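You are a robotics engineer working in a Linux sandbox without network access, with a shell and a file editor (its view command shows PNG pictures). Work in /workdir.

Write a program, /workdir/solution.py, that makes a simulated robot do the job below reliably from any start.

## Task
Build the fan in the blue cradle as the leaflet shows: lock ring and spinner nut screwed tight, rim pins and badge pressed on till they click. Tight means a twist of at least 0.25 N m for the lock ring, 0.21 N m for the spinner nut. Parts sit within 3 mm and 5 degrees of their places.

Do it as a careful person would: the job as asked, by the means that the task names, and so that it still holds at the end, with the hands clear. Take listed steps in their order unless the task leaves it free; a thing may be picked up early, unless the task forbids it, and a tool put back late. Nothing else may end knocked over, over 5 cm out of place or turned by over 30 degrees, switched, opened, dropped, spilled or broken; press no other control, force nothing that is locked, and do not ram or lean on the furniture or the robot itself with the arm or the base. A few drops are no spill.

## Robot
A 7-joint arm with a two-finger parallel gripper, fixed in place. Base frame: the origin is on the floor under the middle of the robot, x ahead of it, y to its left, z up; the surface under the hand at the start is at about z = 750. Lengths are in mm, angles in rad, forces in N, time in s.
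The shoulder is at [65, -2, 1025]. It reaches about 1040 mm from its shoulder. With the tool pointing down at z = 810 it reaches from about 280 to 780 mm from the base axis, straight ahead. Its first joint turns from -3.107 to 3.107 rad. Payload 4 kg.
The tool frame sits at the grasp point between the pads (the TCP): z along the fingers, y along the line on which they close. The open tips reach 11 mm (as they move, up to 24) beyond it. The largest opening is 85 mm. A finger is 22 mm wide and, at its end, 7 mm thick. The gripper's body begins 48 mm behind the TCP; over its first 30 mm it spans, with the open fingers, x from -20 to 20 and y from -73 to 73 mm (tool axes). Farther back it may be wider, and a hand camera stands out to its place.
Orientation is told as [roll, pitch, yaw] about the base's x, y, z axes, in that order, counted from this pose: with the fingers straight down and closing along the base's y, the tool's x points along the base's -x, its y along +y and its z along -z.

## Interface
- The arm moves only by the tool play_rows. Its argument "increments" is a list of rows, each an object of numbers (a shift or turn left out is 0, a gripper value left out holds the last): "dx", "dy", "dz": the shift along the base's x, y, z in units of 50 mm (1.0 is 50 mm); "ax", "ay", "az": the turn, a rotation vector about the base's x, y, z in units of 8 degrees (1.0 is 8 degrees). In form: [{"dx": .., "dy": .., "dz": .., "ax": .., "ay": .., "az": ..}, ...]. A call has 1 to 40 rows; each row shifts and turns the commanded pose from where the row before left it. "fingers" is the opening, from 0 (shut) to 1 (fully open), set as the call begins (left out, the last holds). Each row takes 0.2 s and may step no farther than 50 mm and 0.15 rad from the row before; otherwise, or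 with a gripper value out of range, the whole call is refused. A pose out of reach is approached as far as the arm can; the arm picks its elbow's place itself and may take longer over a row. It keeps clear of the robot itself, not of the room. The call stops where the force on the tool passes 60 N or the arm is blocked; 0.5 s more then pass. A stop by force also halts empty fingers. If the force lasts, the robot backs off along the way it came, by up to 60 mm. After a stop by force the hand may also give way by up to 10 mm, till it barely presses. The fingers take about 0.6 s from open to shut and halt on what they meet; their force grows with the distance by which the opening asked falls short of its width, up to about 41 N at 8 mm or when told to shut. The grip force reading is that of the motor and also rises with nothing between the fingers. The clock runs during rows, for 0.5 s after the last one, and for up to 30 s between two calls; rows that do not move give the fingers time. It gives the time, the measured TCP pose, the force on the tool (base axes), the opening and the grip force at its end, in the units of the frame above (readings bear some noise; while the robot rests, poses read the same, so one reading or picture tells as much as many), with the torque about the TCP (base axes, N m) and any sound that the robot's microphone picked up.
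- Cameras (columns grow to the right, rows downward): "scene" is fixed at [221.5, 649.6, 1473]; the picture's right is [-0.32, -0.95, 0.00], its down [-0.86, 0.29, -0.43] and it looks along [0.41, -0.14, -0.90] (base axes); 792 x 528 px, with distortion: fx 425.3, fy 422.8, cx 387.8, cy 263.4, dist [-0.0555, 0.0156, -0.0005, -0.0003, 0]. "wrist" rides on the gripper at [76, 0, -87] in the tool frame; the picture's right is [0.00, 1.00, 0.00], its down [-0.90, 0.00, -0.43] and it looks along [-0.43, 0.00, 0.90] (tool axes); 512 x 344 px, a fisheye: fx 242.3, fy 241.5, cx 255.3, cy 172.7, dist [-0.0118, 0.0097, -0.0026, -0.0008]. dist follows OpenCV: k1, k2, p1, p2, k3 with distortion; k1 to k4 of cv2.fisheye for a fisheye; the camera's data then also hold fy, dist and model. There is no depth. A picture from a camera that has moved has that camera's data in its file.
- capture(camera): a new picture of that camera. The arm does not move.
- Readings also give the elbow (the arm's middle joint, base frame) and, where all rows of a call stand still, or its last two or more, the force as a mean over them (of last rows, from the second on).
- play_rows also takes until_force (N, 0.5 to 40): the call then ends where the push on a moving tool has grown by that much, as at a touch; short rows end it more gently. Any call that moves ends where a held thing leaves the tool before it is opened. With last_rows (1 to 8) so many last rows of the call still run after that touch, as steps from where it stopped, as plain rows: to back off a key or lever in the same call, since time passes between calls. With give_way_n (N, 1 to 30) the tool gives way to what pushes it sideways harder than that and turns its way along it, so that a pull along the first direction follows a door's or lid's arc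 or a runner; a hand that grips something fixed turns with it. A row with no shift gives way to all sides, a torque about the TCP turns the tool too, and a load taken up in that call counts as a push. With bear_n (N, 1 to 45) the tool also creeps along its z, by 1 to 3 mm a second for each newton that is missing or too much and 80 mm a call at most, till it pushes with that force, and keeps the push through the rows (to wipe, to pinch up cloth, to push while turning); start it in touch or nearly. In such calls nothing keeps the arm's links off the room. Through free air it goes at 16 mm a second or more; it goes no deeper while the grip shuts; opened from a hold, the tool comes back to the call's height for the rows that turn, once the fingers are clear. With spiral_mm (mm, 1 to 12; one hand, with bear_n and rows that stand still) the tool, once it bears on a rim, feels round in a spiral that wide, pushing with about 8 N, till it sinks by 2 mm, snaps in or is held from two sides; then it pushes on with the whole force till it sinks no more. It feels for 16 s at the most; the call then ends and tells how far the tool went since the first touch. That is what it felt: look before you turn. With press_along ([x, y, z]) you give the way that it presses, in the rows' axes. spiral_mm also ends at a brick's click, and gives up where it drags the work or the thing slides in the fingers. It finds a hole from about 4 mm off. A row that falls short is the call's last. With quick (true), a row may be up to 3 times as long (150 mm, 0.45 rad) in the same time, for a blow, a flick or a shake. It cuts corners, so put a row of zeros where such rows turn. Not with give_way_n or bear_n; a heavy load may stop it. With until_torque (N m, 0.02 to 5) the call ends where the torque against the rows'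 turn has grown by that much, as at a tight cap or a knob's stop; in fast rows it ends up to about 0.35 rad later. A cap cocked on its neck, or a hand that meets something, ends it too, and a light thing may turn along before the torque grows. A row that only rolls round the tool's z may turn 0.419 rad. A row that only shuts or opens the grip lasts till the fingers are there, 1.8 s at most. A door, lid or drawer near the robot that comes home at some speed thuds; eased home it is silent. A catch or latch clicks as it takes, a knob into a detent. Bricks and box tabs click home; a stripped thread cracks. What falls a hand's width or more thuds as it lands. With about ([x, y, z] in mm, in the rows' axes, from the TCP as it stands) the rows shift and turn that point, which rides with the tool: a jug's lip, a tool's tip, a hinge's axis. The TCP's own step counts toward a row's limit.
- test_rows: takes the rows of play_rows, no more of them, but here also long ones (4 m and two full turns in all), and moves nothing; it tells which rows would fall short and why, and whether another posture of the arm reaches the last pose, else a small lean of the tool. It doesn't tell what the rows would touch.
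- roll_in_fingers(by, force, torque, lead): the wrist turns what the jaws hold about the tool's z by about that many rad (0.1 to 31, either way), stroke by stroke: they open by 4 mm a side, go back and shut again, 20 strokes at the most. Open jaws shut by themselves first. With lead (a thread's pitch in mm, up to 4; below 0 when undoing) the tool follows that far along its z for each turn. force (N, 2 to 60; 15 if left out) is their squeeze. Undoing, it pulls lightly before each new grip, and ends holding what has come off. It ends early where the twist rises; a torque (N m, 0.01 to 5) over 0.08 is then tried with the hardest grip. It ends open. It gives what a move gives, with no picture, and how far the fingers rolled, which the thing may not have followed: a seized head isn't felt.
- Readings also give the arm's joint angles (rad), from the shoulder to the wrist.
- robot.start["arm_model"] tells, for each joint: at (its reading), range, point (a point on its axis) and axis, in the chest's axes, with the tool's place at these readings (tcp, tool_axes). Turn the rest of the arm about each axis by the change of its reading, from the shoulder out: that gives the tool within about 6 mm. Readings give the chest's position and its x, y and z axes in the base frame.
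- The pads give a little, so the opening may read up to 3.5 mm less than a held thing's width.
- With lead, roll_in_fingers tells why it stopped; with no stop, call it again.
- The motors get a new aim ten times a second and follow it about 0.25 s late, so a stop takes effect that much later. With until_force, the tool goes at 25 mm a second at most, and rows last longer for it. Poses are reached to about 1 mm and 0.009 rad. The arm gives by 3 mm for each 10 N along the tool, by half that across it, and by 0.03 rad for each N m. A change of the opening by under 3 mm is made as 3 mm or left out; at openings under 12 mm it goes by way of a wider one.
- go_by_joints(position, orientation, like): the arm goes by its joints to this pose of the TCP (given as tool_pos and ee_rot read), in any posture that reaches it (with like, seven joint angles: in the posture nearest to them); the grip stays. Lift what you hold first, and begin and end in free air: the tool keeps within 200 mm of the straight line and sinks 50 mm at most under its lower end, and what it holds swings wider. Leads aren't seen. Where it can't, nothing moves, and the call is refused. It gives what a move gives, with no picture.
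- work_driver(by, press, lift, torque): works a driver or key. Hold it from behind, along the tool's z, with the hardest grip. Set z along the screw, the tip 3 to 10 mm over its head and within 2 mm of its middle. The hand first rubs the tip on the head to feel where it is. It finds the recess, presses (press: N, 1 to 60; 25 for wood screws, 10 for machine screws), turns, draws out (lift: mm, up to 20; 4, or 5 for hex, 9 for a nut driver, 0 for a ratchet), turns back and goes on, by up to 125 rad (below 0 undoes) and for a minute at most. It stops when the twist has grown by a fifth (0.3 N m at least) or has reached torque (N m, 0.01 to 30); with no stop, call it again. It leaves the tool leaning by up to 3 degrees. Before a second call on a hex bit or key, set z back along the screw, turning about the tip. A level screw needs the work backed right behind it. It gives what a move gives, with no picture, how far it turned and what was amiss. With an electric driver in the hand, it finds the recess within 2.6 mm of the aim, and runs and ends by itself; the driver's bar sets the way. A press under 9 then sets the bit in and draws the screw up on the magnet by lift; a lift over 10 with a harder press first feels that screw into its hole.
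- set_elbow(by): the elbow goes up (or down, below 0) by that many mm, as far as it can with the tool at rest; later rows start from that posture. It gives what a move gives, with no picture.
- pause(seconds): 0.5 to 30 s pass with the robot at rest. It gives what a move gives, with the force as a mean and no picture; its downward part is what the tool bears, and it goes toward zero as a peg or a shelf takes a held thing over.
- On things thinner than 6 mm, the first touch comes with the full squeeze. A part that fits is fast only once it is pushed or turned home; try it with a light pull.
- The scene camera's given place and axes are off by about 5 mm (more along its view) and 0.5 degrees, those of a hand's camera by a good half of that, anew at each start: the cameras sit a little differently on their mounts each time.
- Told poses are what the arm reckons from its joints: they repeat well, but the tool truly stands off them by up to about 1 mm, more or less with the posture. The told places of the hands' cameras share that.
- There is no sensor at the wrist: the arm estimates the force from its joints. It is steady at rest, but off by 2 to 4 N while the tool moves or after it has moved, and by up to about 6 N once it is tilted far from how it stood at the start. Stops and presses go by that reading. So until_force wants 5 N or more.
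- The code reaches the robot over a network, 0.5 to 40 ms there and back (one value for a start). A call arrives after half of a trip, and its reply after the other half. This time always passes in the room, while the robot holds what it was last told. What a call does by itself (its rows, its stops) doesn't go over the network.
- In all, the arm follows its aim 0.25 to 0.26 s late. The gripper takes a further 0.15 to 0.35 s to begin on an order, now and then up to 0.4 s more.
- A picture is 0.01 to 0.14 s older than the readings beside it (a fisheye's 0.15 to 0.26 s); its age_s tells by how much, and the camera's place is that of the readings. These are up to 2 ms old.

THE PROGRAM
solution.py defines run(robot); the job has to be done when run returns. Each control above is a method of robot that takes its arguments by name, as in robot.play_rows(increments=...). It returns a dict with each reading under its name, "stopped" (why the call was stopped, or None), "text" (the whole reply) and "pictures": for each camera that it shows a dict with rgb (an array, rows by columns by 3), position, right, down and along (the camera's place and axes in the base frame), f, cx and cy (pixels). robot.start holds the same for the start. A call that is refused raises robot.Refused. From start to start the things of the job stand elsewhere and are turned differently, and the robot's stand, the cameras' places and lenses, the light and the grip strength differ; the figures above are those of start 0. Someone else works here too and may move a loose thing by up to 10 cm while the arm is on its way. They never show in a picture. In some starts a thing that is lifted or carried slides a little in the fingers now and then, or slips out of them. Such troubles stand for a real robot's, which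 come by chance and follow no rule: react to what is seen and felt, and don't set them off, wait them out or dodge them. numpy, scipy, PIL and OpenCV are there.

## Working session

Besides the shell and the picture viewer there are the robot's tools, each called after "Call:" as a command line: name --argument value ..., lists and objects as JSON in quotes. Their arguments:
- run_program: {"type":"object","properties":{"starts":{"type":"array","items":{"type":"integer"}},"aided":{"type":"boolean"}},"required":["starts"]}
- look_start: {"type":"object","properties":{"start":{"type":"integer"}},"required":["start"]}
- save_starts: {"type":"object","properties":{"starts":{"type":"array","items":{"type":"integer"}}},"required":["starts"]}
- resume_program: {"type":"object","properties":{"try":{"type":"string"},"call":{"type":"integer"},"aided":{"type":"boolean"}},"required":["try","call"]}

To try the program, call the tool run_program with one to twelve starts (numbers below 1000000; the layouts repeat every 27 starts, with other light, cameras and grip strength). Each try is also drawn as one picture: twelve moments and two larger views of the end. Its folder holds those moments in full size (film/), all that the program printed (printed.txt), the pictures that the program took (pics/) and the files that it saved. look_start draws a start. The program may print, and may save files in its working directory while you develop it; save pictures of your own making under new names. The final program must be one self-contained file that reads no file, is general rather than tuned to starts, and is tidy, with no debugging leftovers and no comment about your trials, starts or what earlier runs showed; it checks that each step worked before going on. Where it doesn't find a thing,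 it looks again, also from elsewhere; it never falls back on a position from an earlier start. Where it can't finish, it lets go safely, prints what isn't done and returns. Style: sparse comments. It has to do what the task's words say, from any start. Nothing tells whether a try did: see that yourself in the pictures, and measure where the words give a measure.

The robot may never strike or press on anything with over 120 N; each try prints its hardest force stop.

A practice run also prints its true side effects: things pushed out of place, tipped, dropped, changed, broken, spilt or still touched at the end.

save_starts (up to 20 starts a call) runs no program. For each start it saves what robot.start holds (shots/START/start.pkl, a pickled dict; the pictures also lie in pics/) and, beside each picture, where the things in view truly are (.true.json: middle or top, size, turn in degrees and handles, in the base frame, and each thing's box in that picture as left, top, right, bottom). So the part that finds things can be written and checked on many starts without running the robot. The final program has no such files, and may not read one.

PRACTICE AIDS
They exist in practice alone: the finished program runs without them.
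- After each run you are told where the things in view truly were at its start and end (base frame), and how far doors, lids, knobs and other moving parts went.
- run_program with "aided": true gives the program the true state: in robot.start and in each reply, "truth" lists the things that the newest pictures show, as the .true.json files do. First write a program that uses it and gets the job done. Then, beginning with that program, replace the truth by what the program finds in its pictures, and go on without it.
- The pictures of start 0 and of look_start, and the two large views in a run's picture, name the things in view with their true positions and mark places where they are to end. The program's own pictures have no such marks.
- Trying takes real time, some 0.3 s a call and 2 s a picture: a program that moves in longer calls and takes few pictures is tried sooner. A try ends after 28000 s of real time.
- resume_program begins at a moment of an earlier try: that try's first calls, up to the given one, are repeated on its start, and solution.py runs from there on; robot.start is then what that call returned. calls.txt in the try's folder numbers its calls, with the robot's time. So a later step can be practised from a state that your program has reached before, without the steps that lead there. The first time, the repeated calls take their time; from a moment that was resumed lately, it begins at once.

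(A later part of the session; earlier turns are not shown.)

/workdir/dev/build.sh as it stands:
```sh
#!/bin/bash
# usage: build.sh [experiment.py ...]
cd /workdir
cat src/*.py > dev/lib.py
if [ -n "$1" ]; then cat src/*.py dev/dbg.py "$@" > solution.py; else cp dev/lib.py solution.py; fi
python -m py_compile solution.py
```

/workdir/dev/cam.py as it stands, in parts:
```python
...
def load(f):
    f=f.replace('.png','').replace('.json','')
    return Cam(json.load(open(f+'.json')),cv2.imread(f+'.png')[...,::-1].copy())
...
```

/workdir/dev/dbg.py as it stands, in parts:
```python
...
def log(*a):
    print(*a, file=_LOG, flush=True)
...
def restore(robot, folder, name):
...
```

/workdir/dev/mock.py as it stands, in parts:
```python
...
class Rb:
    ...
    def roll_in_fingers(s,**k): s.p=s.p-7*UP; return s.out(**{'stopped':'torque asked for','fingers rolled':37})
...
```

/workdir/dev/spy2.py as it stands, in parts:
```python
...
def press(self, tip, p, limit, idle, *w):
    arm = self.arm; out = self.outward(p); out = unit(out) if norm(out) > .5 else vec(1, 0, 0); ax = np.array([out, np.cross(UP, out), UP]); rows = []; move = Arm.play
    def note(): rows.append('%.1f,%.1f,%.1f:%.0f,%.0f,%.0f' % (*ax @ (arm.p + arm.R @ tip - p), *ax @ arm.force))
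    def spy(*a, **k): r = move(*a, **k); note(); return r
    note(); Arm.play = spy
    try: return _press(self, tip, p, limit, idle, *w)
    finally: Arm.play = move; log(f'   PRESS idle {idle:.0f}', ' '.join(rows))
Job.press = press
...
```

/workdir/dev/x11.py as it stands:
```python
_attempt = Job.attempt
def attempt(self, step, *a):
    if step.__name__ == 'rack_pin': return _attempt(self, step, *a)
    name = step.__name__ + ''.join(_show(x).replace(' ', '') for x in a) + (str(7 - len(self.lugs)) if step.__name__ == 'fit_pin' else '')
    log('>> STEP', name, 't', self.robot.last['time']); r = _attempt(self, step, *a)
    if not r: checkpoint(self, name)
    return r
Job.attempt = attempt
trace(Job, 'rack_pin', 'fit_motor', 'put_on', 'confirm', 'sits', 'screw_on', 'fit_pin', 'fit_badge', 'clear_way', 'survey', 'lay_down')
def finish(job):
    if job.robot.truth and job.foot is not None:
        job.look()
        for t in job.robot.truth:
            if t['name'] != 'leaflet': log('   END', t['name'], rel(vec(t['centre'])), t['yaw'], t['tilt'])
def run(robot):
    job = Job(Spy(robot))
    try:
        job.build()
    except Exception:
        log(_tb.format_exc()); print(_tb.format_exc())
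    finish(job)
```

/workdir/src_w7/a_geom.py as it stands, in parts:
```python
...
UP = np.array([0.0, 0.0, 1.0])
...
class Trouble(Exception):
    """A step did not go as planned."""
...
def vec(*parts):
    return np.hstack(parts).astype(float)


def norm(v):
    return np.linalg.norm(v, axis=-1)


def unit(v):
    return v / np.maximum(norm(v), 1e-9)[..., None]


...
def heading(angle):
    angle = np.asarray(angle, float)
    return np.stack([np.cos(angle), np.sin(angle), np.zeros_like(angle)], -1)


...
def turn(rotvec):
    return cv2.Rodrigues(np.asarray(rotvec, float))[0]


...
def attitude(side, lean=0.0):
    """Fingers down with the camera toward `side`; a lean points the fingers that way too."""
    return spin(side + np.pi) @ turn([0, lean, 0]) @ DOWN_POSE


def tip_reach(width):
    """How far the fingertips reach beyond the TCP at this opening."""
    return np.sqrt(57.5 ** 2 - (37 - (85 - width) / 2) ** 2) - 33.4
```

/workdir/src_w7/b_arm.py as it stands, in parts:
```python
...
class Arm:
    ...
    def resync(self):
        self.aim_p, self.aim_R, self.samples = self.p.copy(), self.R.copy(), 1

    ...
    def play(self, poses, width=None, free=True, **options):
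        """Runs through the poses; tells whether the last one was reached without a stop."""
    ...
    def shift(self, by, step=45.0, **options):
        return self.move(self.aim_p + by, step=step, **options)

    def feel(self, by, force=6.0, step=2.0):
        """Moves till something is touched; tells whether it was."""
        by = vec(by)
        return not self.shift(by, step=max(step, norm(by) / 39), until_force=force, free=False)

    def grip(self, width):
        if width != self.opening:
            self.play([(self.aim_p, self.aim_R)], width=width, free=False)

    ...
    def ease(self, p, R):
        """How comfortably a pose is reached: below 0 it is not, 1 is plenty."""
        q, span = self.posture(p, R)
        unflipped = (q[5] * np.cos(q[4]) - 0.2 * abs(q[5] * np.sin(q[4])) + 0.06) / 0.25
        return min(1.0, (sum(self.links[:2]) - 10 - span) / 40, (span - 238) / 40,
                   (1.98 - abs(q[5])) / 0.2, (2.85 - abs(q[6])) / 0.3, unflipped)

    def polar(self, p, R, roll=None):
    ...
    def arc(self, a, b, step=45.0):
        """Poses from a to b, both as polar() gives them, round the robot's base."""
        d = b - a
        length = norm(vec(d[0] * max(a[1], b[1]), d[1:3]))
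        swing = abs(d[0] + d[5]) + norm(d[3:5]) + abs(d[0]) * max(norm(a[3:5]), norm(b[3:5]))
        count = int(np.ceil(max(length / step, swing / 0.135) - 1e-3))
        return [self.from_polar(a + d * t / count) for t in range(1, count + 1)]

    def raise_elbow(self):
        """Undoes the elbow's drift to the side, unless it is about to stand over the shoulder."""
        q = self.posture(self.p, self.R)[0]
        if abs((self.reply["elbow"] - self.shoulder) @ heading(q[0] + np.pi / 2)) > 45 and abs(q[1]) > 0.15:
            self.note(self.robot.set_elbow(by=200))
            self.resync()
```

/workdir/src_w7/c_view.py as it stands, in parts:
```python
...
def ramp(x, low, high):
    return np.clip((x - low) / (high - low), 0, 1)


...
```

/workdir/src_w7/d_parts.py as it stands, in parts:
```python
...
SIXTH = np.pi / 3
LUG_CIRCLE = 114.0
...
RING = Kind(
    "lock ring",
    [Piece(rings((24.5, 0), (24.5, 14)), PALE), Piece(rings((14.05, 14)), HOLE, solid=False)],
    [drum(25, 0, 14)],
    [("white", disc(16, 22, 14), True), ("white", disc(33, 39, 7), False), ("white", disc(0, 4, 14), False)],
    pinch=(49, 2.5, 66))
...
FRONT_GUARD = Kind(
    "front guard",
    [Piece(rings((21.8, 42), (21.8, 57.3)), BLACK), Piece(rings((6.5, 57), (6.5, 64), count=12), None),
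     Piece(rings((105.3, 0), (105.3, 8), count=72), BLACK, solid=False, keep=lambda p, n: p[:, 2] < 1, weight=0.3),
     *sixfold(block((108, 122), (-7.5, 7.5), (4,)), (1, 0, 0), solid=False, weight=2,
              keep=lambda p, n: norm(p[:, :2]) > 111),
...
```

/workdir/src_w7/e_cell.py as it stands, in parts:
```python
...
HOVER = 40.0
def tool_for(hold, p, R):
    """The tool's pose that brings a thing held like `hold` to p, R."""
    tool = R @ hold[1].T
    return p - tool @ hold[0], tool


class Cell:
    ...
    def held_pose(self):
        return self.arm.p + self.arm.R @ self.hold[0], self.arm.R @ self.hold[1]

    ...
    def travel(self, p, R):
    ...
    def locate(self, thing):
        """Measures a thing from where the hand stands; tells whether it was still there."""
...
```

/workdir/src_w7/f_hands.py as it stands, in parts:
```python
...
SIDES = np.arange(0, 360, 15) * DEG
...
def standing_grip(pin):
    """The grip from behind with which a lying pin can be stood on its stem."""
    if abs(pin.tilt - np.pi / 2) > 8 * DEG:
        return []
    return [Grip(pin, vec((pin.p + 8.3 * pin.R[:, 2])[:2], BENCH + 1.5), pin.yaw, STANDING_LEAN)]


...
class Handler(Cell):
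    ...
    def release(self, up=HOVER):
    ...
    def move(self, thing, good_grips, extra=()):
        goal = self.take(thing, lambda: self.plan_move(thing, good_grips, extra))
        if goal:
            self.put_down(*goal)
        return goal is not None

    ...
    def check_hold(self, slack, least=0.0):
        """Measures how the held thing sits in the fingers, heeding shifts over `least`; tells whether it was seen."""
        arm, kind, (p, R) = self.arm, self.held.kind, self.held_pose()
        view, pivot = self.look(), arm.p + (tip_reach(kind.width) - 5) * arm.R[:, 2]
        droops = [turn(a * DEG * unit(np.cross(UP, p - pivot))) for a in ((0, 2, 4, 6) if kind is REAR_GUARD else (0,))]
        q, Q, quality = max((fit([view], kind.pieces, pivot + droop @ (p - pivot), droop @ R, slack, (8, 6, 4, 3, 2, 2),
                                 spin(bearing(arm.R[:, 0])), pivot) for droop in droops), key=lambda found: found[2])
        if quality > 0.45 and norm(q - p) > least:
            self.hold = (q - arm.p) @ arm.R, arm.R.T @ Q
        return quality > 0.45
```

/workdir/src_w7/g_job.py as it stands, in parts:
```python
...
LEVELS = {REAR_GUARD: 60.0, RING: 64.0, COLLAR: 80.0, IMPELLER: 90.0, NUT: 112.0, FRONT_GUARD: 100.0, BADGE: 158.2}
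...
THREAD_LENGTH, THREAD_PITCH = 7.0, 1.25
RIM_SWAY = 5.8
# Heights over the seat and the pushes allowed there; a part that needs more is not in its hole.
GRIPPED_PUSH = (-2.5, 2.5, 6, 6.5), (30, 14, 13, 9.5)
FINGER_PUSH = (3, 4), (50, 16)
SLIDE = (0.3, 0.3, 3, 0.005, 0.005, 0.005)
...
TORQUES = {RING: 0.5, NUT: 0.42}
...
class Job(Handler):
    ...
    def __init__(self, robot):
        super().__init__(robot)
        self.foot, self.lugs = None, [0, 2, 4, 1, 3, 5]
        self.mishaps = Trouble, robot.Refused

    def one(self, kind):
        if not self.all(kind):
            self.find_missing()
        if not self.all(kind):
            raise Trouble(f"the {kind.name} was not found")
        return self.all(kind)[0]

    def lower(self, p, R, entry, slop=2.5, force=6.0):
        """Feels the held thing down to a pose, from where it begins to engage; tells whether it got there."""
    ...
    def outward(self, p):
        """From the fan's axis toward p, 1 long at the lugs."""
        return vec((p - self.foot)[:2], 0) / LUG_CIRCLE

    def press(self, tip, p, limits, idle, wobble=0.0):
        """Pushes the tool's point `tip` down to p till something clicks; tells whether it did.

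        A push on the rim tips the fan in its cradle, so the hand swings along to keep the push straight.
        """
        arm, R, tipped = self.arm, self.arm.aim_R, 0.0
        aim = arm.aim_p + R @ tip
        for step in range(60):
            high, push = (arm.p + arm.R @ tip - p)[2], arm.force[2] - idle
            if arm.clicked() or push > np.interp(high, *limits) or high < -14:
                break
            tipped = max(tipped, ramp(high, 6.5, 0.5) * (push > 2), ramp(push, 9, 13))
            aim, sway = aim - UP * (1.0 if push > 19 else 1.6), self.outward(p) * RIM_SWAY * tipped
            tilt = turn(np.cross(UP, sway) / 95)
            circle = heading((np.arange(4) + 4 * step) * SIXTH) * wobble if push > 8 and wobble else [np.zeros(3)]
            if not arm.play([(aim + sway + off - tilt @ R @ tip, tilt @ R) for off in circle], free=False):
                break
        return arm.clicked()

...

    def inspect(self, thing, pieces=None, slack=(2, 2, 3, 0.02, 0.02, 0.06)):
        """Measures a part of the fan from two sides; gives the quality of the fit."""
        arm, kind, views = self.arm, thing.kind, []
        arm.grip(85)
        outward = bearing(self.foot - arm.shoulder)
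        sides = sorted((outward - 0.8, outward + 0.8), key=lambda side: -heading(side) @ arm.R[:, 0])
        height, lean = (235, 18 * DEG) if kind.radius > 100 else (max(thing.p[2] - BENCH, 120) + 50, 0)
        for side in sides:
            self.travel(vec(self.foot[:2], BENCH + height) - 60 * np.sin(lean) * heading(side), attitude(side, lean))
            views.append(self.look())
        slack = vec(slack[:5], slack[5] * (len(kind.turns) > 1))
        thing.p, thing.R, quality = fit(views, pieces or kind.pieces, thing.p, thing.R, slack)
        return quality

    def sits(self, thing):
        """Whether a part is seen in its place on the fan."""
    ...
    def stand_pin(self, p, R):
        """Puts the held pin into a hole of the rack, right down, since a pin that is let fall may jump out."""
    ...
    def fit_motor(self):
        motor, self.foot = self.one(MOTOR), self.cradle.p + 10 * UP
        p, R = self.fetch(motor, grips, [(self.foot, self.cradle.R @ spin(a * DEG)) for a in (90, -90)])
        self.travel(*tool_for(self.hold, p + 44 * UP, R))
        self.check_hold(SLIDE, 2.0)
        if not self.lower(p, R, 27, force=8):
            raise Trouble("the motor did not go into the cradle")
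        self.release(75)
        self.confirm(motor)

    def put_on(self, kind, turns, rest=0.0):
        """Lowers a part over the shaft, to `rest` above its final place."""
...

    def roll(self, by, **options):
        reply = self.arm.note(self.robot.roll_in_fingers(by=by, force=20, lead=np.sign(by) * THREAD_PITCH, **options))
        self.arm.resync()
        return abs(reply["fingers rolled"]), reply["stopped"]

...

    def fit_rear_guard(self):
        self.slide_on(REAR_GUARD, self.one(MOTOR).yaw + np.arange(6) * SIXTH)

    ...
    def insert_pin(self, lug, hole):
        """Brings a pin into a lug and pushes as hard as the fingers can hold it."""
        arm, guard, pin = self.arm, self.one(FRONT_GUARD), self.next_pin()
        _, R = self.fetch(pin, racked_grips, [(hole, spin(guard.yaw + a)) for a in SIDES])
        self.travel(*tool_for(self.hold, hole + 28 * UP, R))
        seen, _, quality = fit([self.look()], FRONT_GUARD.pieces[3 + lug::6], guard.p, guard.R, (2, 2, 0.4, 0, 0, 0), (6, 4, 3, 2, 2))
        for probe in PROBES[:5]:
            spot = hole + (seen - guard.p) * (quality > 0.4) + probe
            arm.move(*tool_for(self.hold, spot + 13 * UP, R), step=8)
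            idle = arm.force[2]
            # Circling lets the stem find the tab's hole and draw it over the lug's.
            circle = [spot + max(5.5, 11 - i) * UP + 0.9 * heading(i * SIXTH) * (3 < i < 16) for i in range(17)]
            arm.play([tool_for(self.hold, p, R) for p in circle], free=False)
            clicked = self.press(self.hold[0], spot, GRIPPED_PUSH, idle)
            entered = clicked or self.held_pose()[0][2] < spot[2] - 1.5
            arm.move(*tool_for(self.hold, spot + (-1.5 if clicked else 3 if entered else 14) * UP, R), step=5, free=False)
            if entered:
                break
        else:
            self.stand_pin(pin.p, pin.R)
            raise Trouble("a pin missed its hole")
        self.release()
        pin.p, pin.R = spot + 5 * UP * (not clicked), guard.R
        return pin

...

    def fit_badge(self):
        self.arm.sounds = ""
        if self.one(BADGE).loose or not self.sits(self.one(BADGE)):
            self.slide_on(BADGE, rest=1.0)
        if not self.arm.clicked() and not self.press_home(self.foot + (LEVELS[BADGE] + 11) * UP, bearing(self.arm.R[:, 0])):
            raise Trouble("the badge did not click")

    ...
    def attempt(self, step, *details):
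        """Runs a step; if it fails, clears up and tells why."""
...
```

```bash
cd /workdir && python - <<'EOF'
import re
p='src/g_job.py'; s=open(p).read()
def sub(old,new):
    global s
    assert s.count(old)==1,(s.count(old),old)
    s=s.replace(old,new)

sub('''RIM_SWAY = 5.8
''','''RIM_SWAY, ARM_GIVE, YIELD = 5.8, 0.1, 0.2
''')
sub('''        self.foot, self.lugs = None, [0, 2, 4, 1, 3, 5]
''','''        self.foot, self.lugs, self.tight_lugs = None, [0, 2, 4, 1, 3, 5], set()
''')
a=s.index('    def press(self'); b=s.index('    def inspect(')
s=s[:a]+'''    def press(self, tip, p, limits, idle):
        """Pushes the tool's point `tip` down to p till something clicks; tells whether it did.

        To keep the push straight, the hand swings along as the fan tips in its cradle, makes up for the
        arm's outward give under load and yields to what side force is left.
        """
        arm, R, tipped = self.arm, self.arm.aim_R, 0.0
        aim, inward = arm.aim_p + R @ tip, unit(vec((arm.shoulder - p)[:2], 0))
        for _ in range(60):
            high, (*aside, push) = (arm.p + arm.R @ tip - p)[2], arm.force - idle
            if arm.clicked() or push > np.interp(high, *limits) or high < -14:
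                break
            tipped = max(tipped, ramp(high, 6.5, 0.5) * (push > 2), ramp(push, 9, 13))
            aim = aim + vec(YIELD * (push > 9) * vec(aside), -1.0 if push > 19 else -1.6)
            sway = self.outward(p) * RIM_SWAY * tipped
            tilted = turn(np.cross(UP, sway) / 95) @ R
            if not arm.play([(aim + sway + ARM_GIVE * push * inward - tilted @ tip, tilted)], free=False):
                break
        return arm.clicked()

    def press_home(self, top, side):
        """Presses a part that stands in its place with the shut fingertips; `top` is where its top is to end."""
        arm, tip, top = self.arm, tip_reach(0) * UP, top + 4 * self.outward(top)
        R = max((attitude(side + a) for a in (0, np.pi)), key=lambda R: min(arm.ease(top - R @ tip, R), 0.2))
        arm.grip(0)
        self.travel(top + 20 * UP - R @ tip, R)
        arm.move(top + 8 * UP - R @ tip, step=6)
        clicked = self.press(tip, top, FINGER_PUSH, arm.force)
        arm.move(top + 3 * UP - R @ tip, R, step=5, free=False)
        arm.shift(25 * UP, step=14)
        return clicked

'''+s[b:]
sub("            idle = arm.force[2]\n","            idle = arm.force\n")
a=s.index('            entered = clicked or'); b=s.index('    def fit_badge(')
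s=s[:a]+'''            entered = self.held_pose()[0][2] < spot[2] - 1.5
            stays = clicked or entered and lug in self.tight_lugs
            arm.move(*tool_for(self.hold, spot + (-1.5 if clicked else 3 if stays else 14) * UP, R), step=5, free=False)
            if stays:
                self.release()
                pin.p, pin.R = spot + 5 * UP * (not clicked), R
                return pin
            if entered:
                self.tight_lugs.add(lug)
                break
        self.stand_pin(pin.p, pin.R)
        raise Trouble("a pin did not go into its hole")

    def reach_for(self, thing):
        """Brings the open fingers back round the part that they held last."""
        p, R = tool_for(self.hold, thing.p, thing.R)
        self.arm.grip(self.grasp.opening)
        self.travel(p + HOVER * UP, R)
        self.arm.feel(p - self.arm.aim_p, 7, 3)

    def fit_pin(self):
        arm, guard, lug = self.arm, self.one(FRONT_GUARD), self.lugs.pop(0)
        self.lugs.append(lug)
        hole, arm.sounds = guard.p + guard.R @ vec(LUG_CIRCLE * heading(lug * SIXTH)[:2], 4), ""
        pin = self.insert_pin(lug, hole)
        if not arm.clicked() and not self.press_home(vec(pin.p[:2], hole[2] + 11), guard.yaw + lug * SIXTH):
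            self.reach_for(pin)
            arm.grip(0)
            self.held = pin
            arm.feel(HOVER * UP, 15)
            raise Trouble("a pin did not click")
        pin.p[2] = hole[2]
        self.lugs.remove(lug)

'''+s[b:]
a=s.index('    def roll(self'); b=s.index('    def fit_rear_guard(')
s=s[:a]+'''    def roll(self, thing, by, **options):
        """Screws the part between the fingers on or off; tells why that stopped early, if it did."""
        arm, lead = self.arm, np.sign(by) * THREAD_PITCH
        reply = arm.note(self.robot.roll_in_fingers(by=by, force=20, lead=lead, **options))
        arm.resync()
        arm.opening = arm.width
        thing.p = thing.p - UP * abs(reply["fingers rolled"]) / (2 * np.pi) * lead
        return reply["stopped"]

    def screw_on(self, kind):
        thing, arm, seat = self.one(kind), self.arm, self.foot + LEVELS[kind] * UP
        if thing.loose or not self.locate(thing):
            self.put_on(kind, SIDES[::2], THREAD_LENGTH)
            thing.p, thing.R = self.held_pose()
            self.held, thing.loose = None, False
        else:
            self.reach_for(thing)
        for _ in range(5):
            stopped = self.roll(thing, 31.0, torque=TORQUES[kind])
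            if stopped:
                break
            # The strokes swing the elbow aside, so each round starts from the same stance.
            stance = arm.polar(*tool_for(self.hold, thing.p, thing.R))
            arm.play(arm.arc(arm.polar(arm.p, arm.R, arm.reply["joint angles"][6]), stance))
            arm.raise_elbow()
        tight = "torque asked for" in str(stopped)
        if tight and thing.p[2] > seat[2] + 3:
            # A stop before the seat means that it is cocked.
            self.roll(thing, -12.0)
            tight = False
        arm.grip(self.grasp.opening)
        arm.shift((70 if kind is RING else 40) * UP, step=14)
        if not (self.sits(thing) or self.sits(thing)) or not tight:
            raise Trouble(f"the {kind.name} did not get tight")

'''+s[b:]
sub('''        self.check_hold(SLIDE, 2.0)
        if not self.lower(p, R, 27, force=8):''','''        self.check_hold((*SLIDE[:5], 0.08), 2.0)
        if not self.lower(p, R, 27, force=8):''')
open(p,'w').write(s)

p='src/f_hands.py'; s=open(p).read()
sub("8.3 * pin.R","7.6 * pin.R")
sub("        if quality > 0.45 and norm(q - p) > least:","        if quality > 0.45 and norm(kind.skin @ (Q - R).T + q - p).max() > least:")
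open(p,'w').write(s)

p='dev/spy2.py'; s=open(p).read()
sub("log(f'   PRESS idle {idle:.0f}', ' '.join(rows))","log(f'   PRESS idle {idle[2]:.0f}', ' '.join(rows))")
sub("*ax @ arm.force))","*ax @ (arm.force - idle * [1, 1, 0])))")
open(p,'w').write(s)
EOF
cat > dev/x17.py <<'EOF'
def run(robot):
    import glob
    folder = [f.split('/')[3] for f in glob.glob('/workdir/runs/05[26]*/ck_%s.pkl' % FROM) if abs(_pk.load(open(f, 'rb'))[3] - robot.start['time']) < 0.06][0]
    job = restore(robot, folder, FROM); arm = job.arm; arm.note(robot.start); arm.resync(); job.tight_lugs = set()
    try: experiment(job)
    except Exception: log(_tb.format_exc()); print(_tb.format_exc())
    finish(job)
EOF
cat > dev/x18.py <<'EOF'
FROM = 'fit_front_guard'
def experiment(job):
    for _ in range(9):
        if job.lugs: print(job.attempt(job.fit_pin))
EOF
dev/build.sh dev/spy2.py dev/x11.py dev/x17.py dev/x18.py; grep "checkpoint fit_front_guard\|checkpoint slide_onimpeller" runs/056*/log.txt
```

```text
runs/056_start48/log.txt:== checkpoint slide_onimpeller call 472 t=935.5
runs/056_start48/log.txt:== checkpoint fit_front_guard call 533 t=1187.2
runs/056_start49/log.txt:== checkpoint slide_onimpeller call 400 t=795.1
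runs/056_start49/log.txt:== checkpoint fit_front_guard call 459 t=1056.4
runs/056_start50/log.txt:== checkpoint slide_onimpeller call 501 t=951.8
runs/056_start50/log.txt:== checkpoint fit_front_guard call 561 t=1216.8
runs/056_start51/log.txt:== checkpoint slide_onimpeller call 429 t=837.1
runs/056_start51/log.txt:== checkpoint fit_front_guard call 499 t=1102.5
runs/056_start52/log.txt:== checkpoint slide_onimpeller call 441 t=894.3
runs/056_start52/log.txt:== checkpoint fit_front_guard call 501 t=1154.2
runs/056_start58/log.txt:== checkpoint slide_onimpeller call 438 t=854.6
runs/056_start58/log.txt:== checkpoint fit_front_guard call 509 t=1123.8
runs/056_start62/log.txt:== checkpoint slide_onimpeller call 516 t=974.8
runs/056_start62/log.txt:== checkpoint fit_front_guard call 583 t=1235.0
runs/056_start64/log.txt:== checkpoint slide_onimpeller call 426 t=853.2
runs/056_start64/log.txt:== checkpoint fit_front_guard call 497 t=1120.7
runs/056_start65/log.txt:== checkpoint slide_onimpeller call 471 t=917.4
runs/056_start66/log.txt:== checkpoint slide_onimpeller call 405 t=812.9
runs/056_start66/log.txt:== checkpoint fit_front_guard call 465 t=1072.4
```

Call:
resume_program --try "056_start50" --call 561 --aided true

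```text
start 50: the program ran to its end; ended at 1455 s after 204 calls; force stops 0; side effects: none; picture: runs/057_start50/film.png
truly, at the start (base frame, mm): fan motor middle [553.0, 288.0, 813.0], turned 114.0 degrees; dished rear guard middle [144.0, 602.0, 772.0], turned -47.0 degrees; shaft collar middle [389.0, 341.0, 755.0], turned -44.0 degrees; small impeller middle [390.0, 771.0, 761.0], turned -32.0 degrees; small front guard middle [672.0, 134.0, 782.0], turned 37.0 degrees; lock ring middle [600.0, 493.0, 757.0], turned -11.0 degrees; spinner nut middle [633.0, 399.0, 761.0], turned 161.0 degrees; centre badge middle [357.0, 572.0, 755.0], turned 126.0 degrees; rim pin middle [475.0, 377.0, 756.0], turned -45.0 degrees; rim pin middle [274.0, 435.0, 756.0], turned 14.0 degrees; rim pin middle [436.0, 532.0, 760.0], turned 49.0 degrees; rim pin middle [431.0, 301.0, 756.0], turned 55.0 degrees; rim pin middle [459.0, 578.0, 756.0], turned 74.0 degrees; rim pin middle [412.0, 256.0, 756.0], turned 141.0 degrees
truly, at the end (base frame, mm): fan motor middle [410.0, 467.0, 823.0], turned 135.0 degrees; dished rear guard middle [410.0, 467.0, 842.0], turned -107.0 degrees; small impeller middle [405.0, 461.0, 861.0], turned -91.0 degrees; small front guard middle [410.0, 467.0, 892.0], turned 73.0 degrees; lock ring middle [410.0, 467.0, 831.0], turned -14.0 degrees; spinner nut middle [410.0, 467.0, 883.0], turned 112.0 degrees; centre badge middle [562.0, 344.0, 755.0], turned 126.0 degrees; rim pin middle [521.0, 493.0, 864.0], turned -163.0 degrees; rim pin middle [443.0, 576.0, 864.0], turned 59.0 degrees; rim pin middle [332.0, 550.0, 864.0], turned -76.0 degrees; rim pin middle [488.0, 384.0, 864.0], turned -3.0 degrees;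 rim pin middle [299.0, 441.0, 864.0], turned -110.0 degrees; rim pin middle [377.0, 358.0, 864.0], turned 131.0 degrees; leaflet middle [732.0, 597.0, 883.0], turned -43.0 degrees
None
None
None
None
None
None
```

Call:
resume_program --try "056_start58" --call 509 --aided true

```text
start 58: the program ran to its end; ended at 1342 s after 183 calls; force stops 0; side effects: none; picture: runs/058_start58/film.png
truly, at the start (base frame, mm): fan motor middle [531.0, 333.0, 813.0], turned 136.0 degrees; dished rear guard middle [116.0, 547.0, 772.0], turned -46.0 degrees; shaft collar middle [873.0, 188.0, 755.0], turned -180.0 degrees; small impeller middle [381.0, 688.0, 761.0], turned -28.0 degrees; small front guard middle [644.0, 147.0, 782.0], turned 42.0 degrees; lock ring middle [462.0, 529.0, 757.0], turned -120.0 degrees; spinner nut middle [769.0, 19.0, 761.0], turned -70.0 degrees; centre badge middle [224.0, 860.0, 755.0], turned 122.0 degrees; rim pin middle [308.0, 338.0, 756.0], turned 113.0 degrees; rim pin middle [327.0, 292.0, 756.0], turned 19.0 degrees; rim pin middle [452.0, 266.0, 756.0], turned -5.0 degrees; rim pin middle [553.0, 480.0, 756.0], turned -101.0 degrees; rim pin middle [388.0, 236.0, 756.0], turned 166.0 degrees; rim pin middle [304.0, 451.0, 756.0], turned 176.0 degrees
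truly, at the end (base frame, mm): fan motor middle [410.0, 396.0, 823.0], turned 136.0 degrees; dished rear guard middle [410.0, 396.0, 842.0], turned -45.0 degrees; small impeller middle [405.0, 390.0, 861.0], turned -90.0 degrees; small front guard middle [410.0, 396.0, 892.0], turned 75.0 degrees; lock ring middle [410.0, 396.0, 831.0], turned 143.0 degrees; spinner nut middle [410.0, 396.0, 883.0], turned -112.0 degrees; centre badge middle [224.0, 860.0, 755.0], turned 122.0 degrees; rim pin middle [440.0, 506.0, 864.0], turned 72.0 degrees; rim pin middle [490.0, 315.0, 864.0], turned -46.0 degrees; rim pin middle [300.0, 367.0, 864.0], turned 10.0 degrees; rim pin middle [520.0, 426.0, 864.0], turned -61.0 degrees; rim pin middle [380.0, 286.0, 865.0], turned 28.0 degrees; rim pin middle [329.0, 477.0, 864.0], turned 62.0 degrees; leaflet middle [720.0, 529.0, 883.0], turned -44.0 degrees
None
None
None
None
None
None
```

```bash
cd /workdir && ls runs | tail -3 && python dev/lat.py 057 058; python dev/press.py 057 058; grep -h PRESS runs/057*/log.txt runs/058*/log.txt | awk '{n=NF; print $3, "|", $(n-6), $(n-4), $(n-2), $(n-1), $n}'
```

```text
056_start66
057_start50
058_start58
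lug(deg)  then per push band: fx fy (cradle axes) | radial tang pos
30  2.4  0.2 (0.8) | 1.8 -1.6  ::   0.5 -0.9 (1.1) | 5.7 -2.9  ::  -0.2 -0.8 (0.8) | 5.9 -3.1  ::   0.0  0.0 (0.0) | 6.6 -2.5
90  0.4  2.5 (1.1) | 2.4 -0.2  ::   0.6  0.2 (1.4) | 5.6 -1.0  ::  -0.8 -0.5 (0.7) | 5.7 -0.8  ::  -0.5 -0.5 (0.5) | 6.3 -1.7
150 -1.7  1.8 (0.8) | 1.3 -0.2  ::  -0.6 -0.4 (0.4) | 6.4  0.9  ::  -1.5  0.0 (0.4) | 6.3  0.6  ::  -0.9  0.7 (0.7) | 6.5  0.3
210 -1.0  0.4 (0.8) | 2.6 -1.1  ::  -2.2 -0.1 (0.0) | 5.9 -1.6  ::  -2.2 -0.1 (0.0) | 6.2 -1.8
270 -1.0 -2.3 (0.9) | 2.1  0.4  ::  -3.4  0.5 (0.9) | 5.2 -0.5  ::  -1.8  0.2 (0.6) | 5.4 -0.7  ::  -1.1 -0.1 (0.5) | 5.8 -0.6
330  1.7  0.1 (0.8) | 2.1  0.5  ::  -0.4  1.4 (0.7) | 5.7  0.5  ::  -0.6  0.6 (0.5) | 6.0  0.4  ::  -0.3 -0.4 (0.7) | 7.2 -0.8
12
2 | 5.2,-3.6,-0.3:-1,-2,12 5.1,-3.4,-1.1:-2,-1,15 5.6,-3.6,-1.6:-0,-1,17 5.7,-3.6,-1.9:-1,-1,18 5.5,-3.6,-6.3:1,-1,16
1 | 5.6,0.5,-0.3:1,-0,18 5.7,0.1,-1.2:-0,-1,21 6.1,-0.1,-1.6:1,0,24 6.2,-0.2,-1.7:2,-0,25 6.2,-0.4,-6.3:-1,-1,18
-1 | 5.9,-1.4,-1.2:-0,-2,15 6.1,-1.6,-2.2:-0,-1,19 6.1,-1.6,-2.6:-0,-2,20 6.3,-1.7,-2.8:1,-0,21 5.7,-1.5,-7.1:1,2,17
-1 | 6.3,-1.7,-1.2:-0,-0,18 6.4,-1.7,-1.7:-1,1,20 6.6,-1.6,-2.3:0,-1,22 6.7,-1.5,-2.3:0,-1,23 6.4,-1.9,-7.1:0,-1,19
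-0 | 3.9,-1.3,1.2:1,-1,5 5.9,-1.8,-0.8:1,-1,6 6.1,-1.7,-1.9:2,-1,11 6.2,-1.8,-2.4:2,-1,13 6.0,-1.9,-6.1:-1,0,8
1 | 7.2,-0.7,-3.0:-1,-0,18 7.2,-0.7,-3.5:1,-0,20 7.3,-1.0,-3.8:1,-0,22 7.3,-1.0,-4.1:0,-1,23 7.7,-1.1,-9.1:1,0,20
-1 | 6.2,-2.6,0.4:1,-1,9 6.2,-2.5,-0.7:1,-0,12 6.6,-2.5,-1.3:-0,-0,15 6.6,-2.5,-1.6:0,-0,16 6.7,-2.2,-5.9:0,-0,13
-1 | 7.3,0.6,-1.4:1,1,15 7.7,0.4,-2.4:1,1,19 8.0,0.2,-3.1:1,0,22 8.2,0.0,-3.4:2,-0,23 8.8,-0.1,-7.2:0,-2,16
-1 | 5.4,0.5,-1.8:0,-1,16 5.5,0.5,-2.2:0,-1,20 5.6,0.4,-3.0:-0,-0,21 5.8,0.4,-3.2:-1,-1,22 5.4,0.3,-7.2:1,2,17
0 | 4.9,-0.1,0.7:0,0,6 4.8,0.0,-0.4:-1,2,9 5.0,0.0,-1.6:-0,1,13 5.0,0.1,-2.0:-1,2,14 4.7,0.1,-5.8:0,-1,10
2 | 2.3,-0.7,2.8:-0,-1,5 3.8,-1.6,0.6:-0,-2,6 5.7,-1.9,-1.7:1,-2,9 5.8,-1.4,-2.4:2,-1,11 5.8,-1.5,-5.2:-1,-0,8
1 | 4.8,1.6,0.3:-0,1,9 4.7,1.6,-0.3:-2,1,12 5.0,1.7,-1.2:-1,0,15 5.1,1.6,-1.4:-1,-0,16 4.9,1.6,-5.9:-2,1,14
```

```bash
cd /workdir && cat > dev/x19.py <<'EOF'
FROM = 'fit_front_guard'
def experiment(job):
    global GRIPPED_PUSH, FINGER_PUSH
    GRIPPED_PUSH = (-2.5, 2.5, 6, 6.5), (16, 14, 13, 9.5)
    job.tight_lugs = {0, 2, 4, 1, 3}
    for i in range(11):
        FINGER_PUSH = (3, 4), (50 if i != 1 else 10, 16)
        if job.lugs: print(job.attempt(job.fit_pin))
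EOF
dev/build.sh dev/spy2.py dev/x11.py dev/x17.py dev/x19.py
```

```text
(no output)
```

Call:
resume_program --try "056_start50" --call 561 --aided true

```text
start 50: the program ran to its end; ended at 2457 s after 905 calls; force stops 0; side effects: none; picture: runs/059_start50/film.png
truly, at the start (base frame, mm): fan motor middle [553.0, 288.0, 813.0], turned 114.0 degrees; dished rear guard middle [144.0, 602.0, 772.0], turned -47.0 degrees; shaft collar middle [389.0, 341.0, 755.0], turned -44.0 degrees; small impeller middle [390.0, 771.0, 761.0], turned -32.0 degrees; small front guard middle [672.0, 134.0, 782.0], turned 37.0 degrees; lock ring middle [600.0, 493.0, 757.0], turned -11.0 degrees; spinner nut middle [633.0, 399.0, 761.0], turned 161.0 degrees; centre badge middle [357.0, 572.0, 755.0], turned 126.0 degrees; rim pin middle [475.0, 377.0, 756.0], turned -45.0 degrees; rim pin middle [274.0, 435.0, 756.0], turned 14.0 degrees; rim pin middle [436.0, 532.0, 760.0], turned 49.0 degrees; rim pin middle [431.0, 301.0, 756.0], turned 55.0 degrees; rim pin middle [459.0, 578.0, 756.0], turned 74.0 degrees; rim pin middle [412.0, 256.0, 756.0], turned 141.0 degrees
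truly, at the end (base frame, mm): fan motor middle [410.0, 466.0, 823.0], turned 135.0 degrees; dished rear guard middle [410.0, 466.0, 842.0], turned -108.0 degrees; small impeller middle [404.0, 460.0, 861.0], turned -92.0 degrees; small front guard middle [410.0, 466.0, 892.0], turned 72.0 degrees; lock ring middle [410.0, 466.0, 831.0], turned -14.0 degrees; spinner nut middle [410.0, 466.0, 883.0], turned 112.0 degrees; centre badge middle [562.0, 344.0, 755.0], turned 126.0 degrees; rim pin middle [304.0, 335.0, 771.0], turned 104.0 degrees; rim pin middle [444.0, 575.0, 864.0], turned -120.0 degrees; rim pin middle [333.0, 550.0, 864.0], turned -124.0 degrees; rim pin middle [299.0, 442.0, 864.0], turned -105.0 degrees; rim pin middle [376.0, 357.0, 864.0], turned 131.0 degrees; leaflet middle [732.0, 597.0, 883.0], turned -43.0 degrees
a pin did not click
a pin did not click
None
None
None
the rim pin was not gripped
a pin did not click
None
a pin did not go into its hole
None
no pin is at hand
```

```bash
cd /workdir && d=$(ls -d runs/059*); grep -E "STEP|TROUBLE|^seek|^put_down|^rack_pin|heard: [^s]" $d/log.txt | cut -c1-150 | head -40; grep -h -A1 "^press" $d/log.txt | grep -v "^--" | awk '/^press/{printf "%s ", ($0~/True/?"T":"F") ($0~/\(3 4\)/?"fing":"grip")} /PRESS/{n=NF; print $3, "|", $(n-6), $(n-4), $(n-2), $(n-1), $n}'
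```

```text
>> STEP fit_pin1 t 1216.8
fit_pin() TROUBLE a pin did not click
put_down([ 20. 180.  11.]) -> None [0.1s]
seek(rim pin@[ 14.6 180.6   6.5]y-135t90) -> None [0.8s]
>> STEP fit_pin1 t 1365.6
fit_pin() TROUBLE a pin did not click
put_down([-105.  155.   11.]) -> None [0.0s]
seek(rim pin@[-100.9  151.     6.5]y-0t90) -> None [1.0s]
>> STEP fit_pin1 t 1456.4
>> STEP fit_pin2 t 1516.7
>> STEP fit_pin3 t 1618.6
>> STEP fit_pin4 t 1659.8
fit_pin() TROUBLE the rim pin was not gripped
seek(rim pin@[-170.3  -17.1   56.1]y45t0) -> None [1.8s]
>> STEP fit_pin4 t 1686.6
rack_pin(rim pin@[ 10.4 -14.5  10.7]y86t116) TROUBLE the rim pin cannot be reached
put_down([-178.9  150.6   11.6]) -> None [0.0s]
seek(rim pin@[-179.1  150.1    6.5]y-32t90) -> None [0.8s]
put_down([-178.7  149.6    6.5]) -> None [0.0s]
rack_pin(rim pin@[-103.9  154.9   11. ]y-181t180) -> None [4.4s]
put_down([-25.3 227.1   6.5]) -> None [0.0s]
seek(rim pin@[-25.3 226.5   6.5]y13t90) -> None [0.6s]
put_down([-101.8  301.8   11.6]) -> None [0.0s]
seek(rim pin@[-101.1  301.3    6.5]y0t90) -> None [0.4s]
put_down([-101.1  301.1    6.5]) -> None [0.0s]
rack_pin(rim pin@[ 21.7 183.   11. ]y-266t180) -> None [7.3s]
rack_pin(rim pin@[ 10.4 -14.5  10.7]y86t116) TROUBLE the rim pin cannot be reached
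rack_pin(rim pin@[ 10.4 -14.5  10.7]y86t116) TROUBLE the rim pin cannot be reached
fit_pin() TROUBLE a pin did not click
put_down([ 20. 180.  11.]) -> None [0.0s]
seek(rim pin@[ 23.3 175.6   6.5]y-0t90) -> None [1.2s]
>> STEP fit_pin4 t 2048.9
>> STEP fit_pin5 t 2113.3
rack_pin(rim pin@[ 10.4 -14.5  10.7]y86t116) TROUBLE the rim pin cannot be reached
seek(rim pin@[ 21.4 177.9   6.5]y-186t90) -> None [1.2s]
seek(rim pin@[ 19.9 177.1   6.5]y-224t90) -> None [1.4s]
put_down([ -0.4 227.    6.5]) -> None [0.0s]
seek(rim pin@[ -0.7 227.1   6.5]y11t90) -> None [0.7s]
put_down([-127.1  326.5   11.6]) -> None [0.0s]
seek(rim pin@[-126.2  325.9    6.5]y-6t90) -> None [0.4s]
Fgrip 0 | 4.9,-3.7,0.3:-0,-3,8 5.1,-3.7,-0.3:-1,-2,11 5.5,-3.8,-0.9:-1,-1,14 5.5,-3.8,-1.1:-1,-1,15 5.6,-3.8,-1.4:-1,-1,16
Fgrip -0 | 5.1,-2.6,0.4:0,-3,8 5.2,-2.6,-0.3:-1,-2,11 5.3,-2.7,-1.0:-1,-1,14 5.3,-2.7,-1.4:0,-2,15 5.2,-2.8,-1.5:-0,-1,17
Fgrip 0 | 4.4,-3.4,0.4:0,-4,7 4.9,-3.3,-0.2:-1,-4,11 5.2,-3.4,-0.9:-2,-1,14 5.2,-3.4,-1.4:-1,-2,15 5.2,-3.4,-1.7:-2,-1,16
Ffing 2 | 9.1,2.6,-3.5:-0,1,39 9.3,2.9,-3.8:-0,1,41 9.5,3.1,-4.0:-0,1,42 9.7,3.3,-4.2:-1,1,44 10.1,4.0,-1.2:0,-1,6
Fgrip 0 | 5.8,-0.3,-0.0:1,3,7 6.4,-0.4,-1.0:1,2,11 6.5,-0.6,-2.0:1,1,14 6.7,-1.0,-2.5:2,1,16 7.3,-1.0,-3.2:1,1,17
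Ffing -1 | -0.2,0.5,5.2:-0,-1,0 2.0,1.0,3.2:0,-0,2 5.2,1.1,1.0:-1,0,6 5.9,0.2,0.8:-1,0,7 5.8,0.1,0.6:0,1,11
Fgrip 0 | 4.8,-0.1,1.3:0,-3,10 5.1,-0.2,-0.2:-0,-2,10 5.3,-0.4,-1.3:-0,-1,14 5.6,-0.4,-1.4:0,-1,16 5.7,-0.4,-1.7:0,-2,17
Tfing 0 | 6.4,1.1,-1.9:0,-0,18 6.7,0.7,-2.8:-0,-0,21 7.0,0.5,-3.4:-0,-1,23 6.9,0.6,-3.5:1,-1,24 6.8,-0.3,-7.3:1,-1,20
Fgrip 1 | 4.4,0.3,0.2:1,-1,7 4.9,0.3,-0.2:-1,1,11 5.4,0.5,-1.0:-1,1,15 5.0,0.5,-1.2:-1,0,16 5.1,0.6,-1.5:-1,0,18
Fgrip -1 | 5.1,1.1,2.3:2,1,6 5.5,1.1,0.3:1,1,8 5.7,1.0,-0.3:-1,3,12 5.7,1.0,-0.6:-0,1,12 5.8,1.0,-1.0:-1,1,14
Fgrip -2 | 4.1,0.8,1.3:1,-0,3 4.9,0.8,0.5:-1,1,8 5.0,0.9,-0.0:-1,1,11 4.9,0.9,-0.5:-0,-0,12 5.0,0.9,-0.8:-0,0,14
Fgrip 0 | 4.9,0.1,2.1:0,0,9 5.1,0.1,-0.2:-1,0,10 5.1,0.0,-0.8:-1,0,14 5.1,-0.0,-1.0:-0,1,15 5.3,-0.0,-1.6:-1,2,18
Tfing 0 | 7.8,-1.0,-1.3:0,0,14 8.2,-1.2,-2.0:1,0,17 8.5,-1.7,-2.8:1,-0,20 8.4,-1.8,-3.2:1,0,21 8.0,-0.5,-7.3:0,0,18
Tgrip -0 | 3.5,-1.3,2.0:4,-2,7 5.5,-1.6,-0.6:3,-4,9 6.5,-2.1,-1.6:2,-2,11 6.3,-1.9,-2.2:2,-2,13 6.3,-2.1,-5.6:-0,-1,8
Fgrip 1 | 6.5,-1.2,-0.1:0,-1,10 6.7,-1.4,-0.8:-1,-1,14 6.8,-1.2,-1.6:-1,0,16 6.6,-1.3,-1.8:-0,0,16 6.7,-1.3,-2.2:-1,-1,19
Ffing -1 | -0.3,-0.0,5.3:-0,0,0 2.0,-0.8,3.8:0,0,3 4.5,-1.6,1.4:-0,-1,3 4.3,-0.1,0.7:0,-1,5 4.4,0.1,0.7:1,-1,5
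Fgrip -1 | 5.6,-0.5,0.1:4,0,8 6.5,-0.8,-0.4:2,1,9 6.9,-1.2,-1.6:2,1,13 6.9,-1.3,-2.3:2,-1,14 7.2,-1.5,-2.8:2,0,16
Tfing -1 | 5.3,-1.9,-1.1:1,0,25 5.9,-2.1,-1.7:1,-0,28 6.0,-2.1,-2.3:1,0,30 6.1,-2.4,-2.5:1,1,31 7.7,1.5,-7.6:2,3,27
Fgrip -0 | 5.8,2.1,-0.1:1,2,10 6.1,1.6,-1.2:0,0,12 6.5,1.5,-2.0:-0,-0,15 6.7,1.5,-2.3:0,-1,16 6.7,1.4,-2.9:0,-1,17
Fgrip -0 | 5.7,-1.1,0.3:-3,-0,8 5.7,-1.3,-0.3:-2,-0,11 5.9,-1.2,-1.1:-1,-1,14 6.0,-1.2,-1.3:-1,-1,15 6.0,-1.3,-1.5:-1,0,16
Fgrip 0 | 5.2,-0.2,0.2:-1,1,8 5.1,-0.2,-0.4:-1,1,11 5.5,-0.6,-1.2:-2,1,14 5.5,-0.5,-1.4:-0,0,15 5.5,-0.5,-1.7:-1,0,16
Tfing 0 | 4.4,-0.6,-0.1:3,1,10 4.9,-0.0,-0.4:1,0,12 5.2,-0.2,-1.2:1,0,15 5.3,-0.1,-1.6:1,0,16 5.6,-0.6,-5.7:1,-1,15
```

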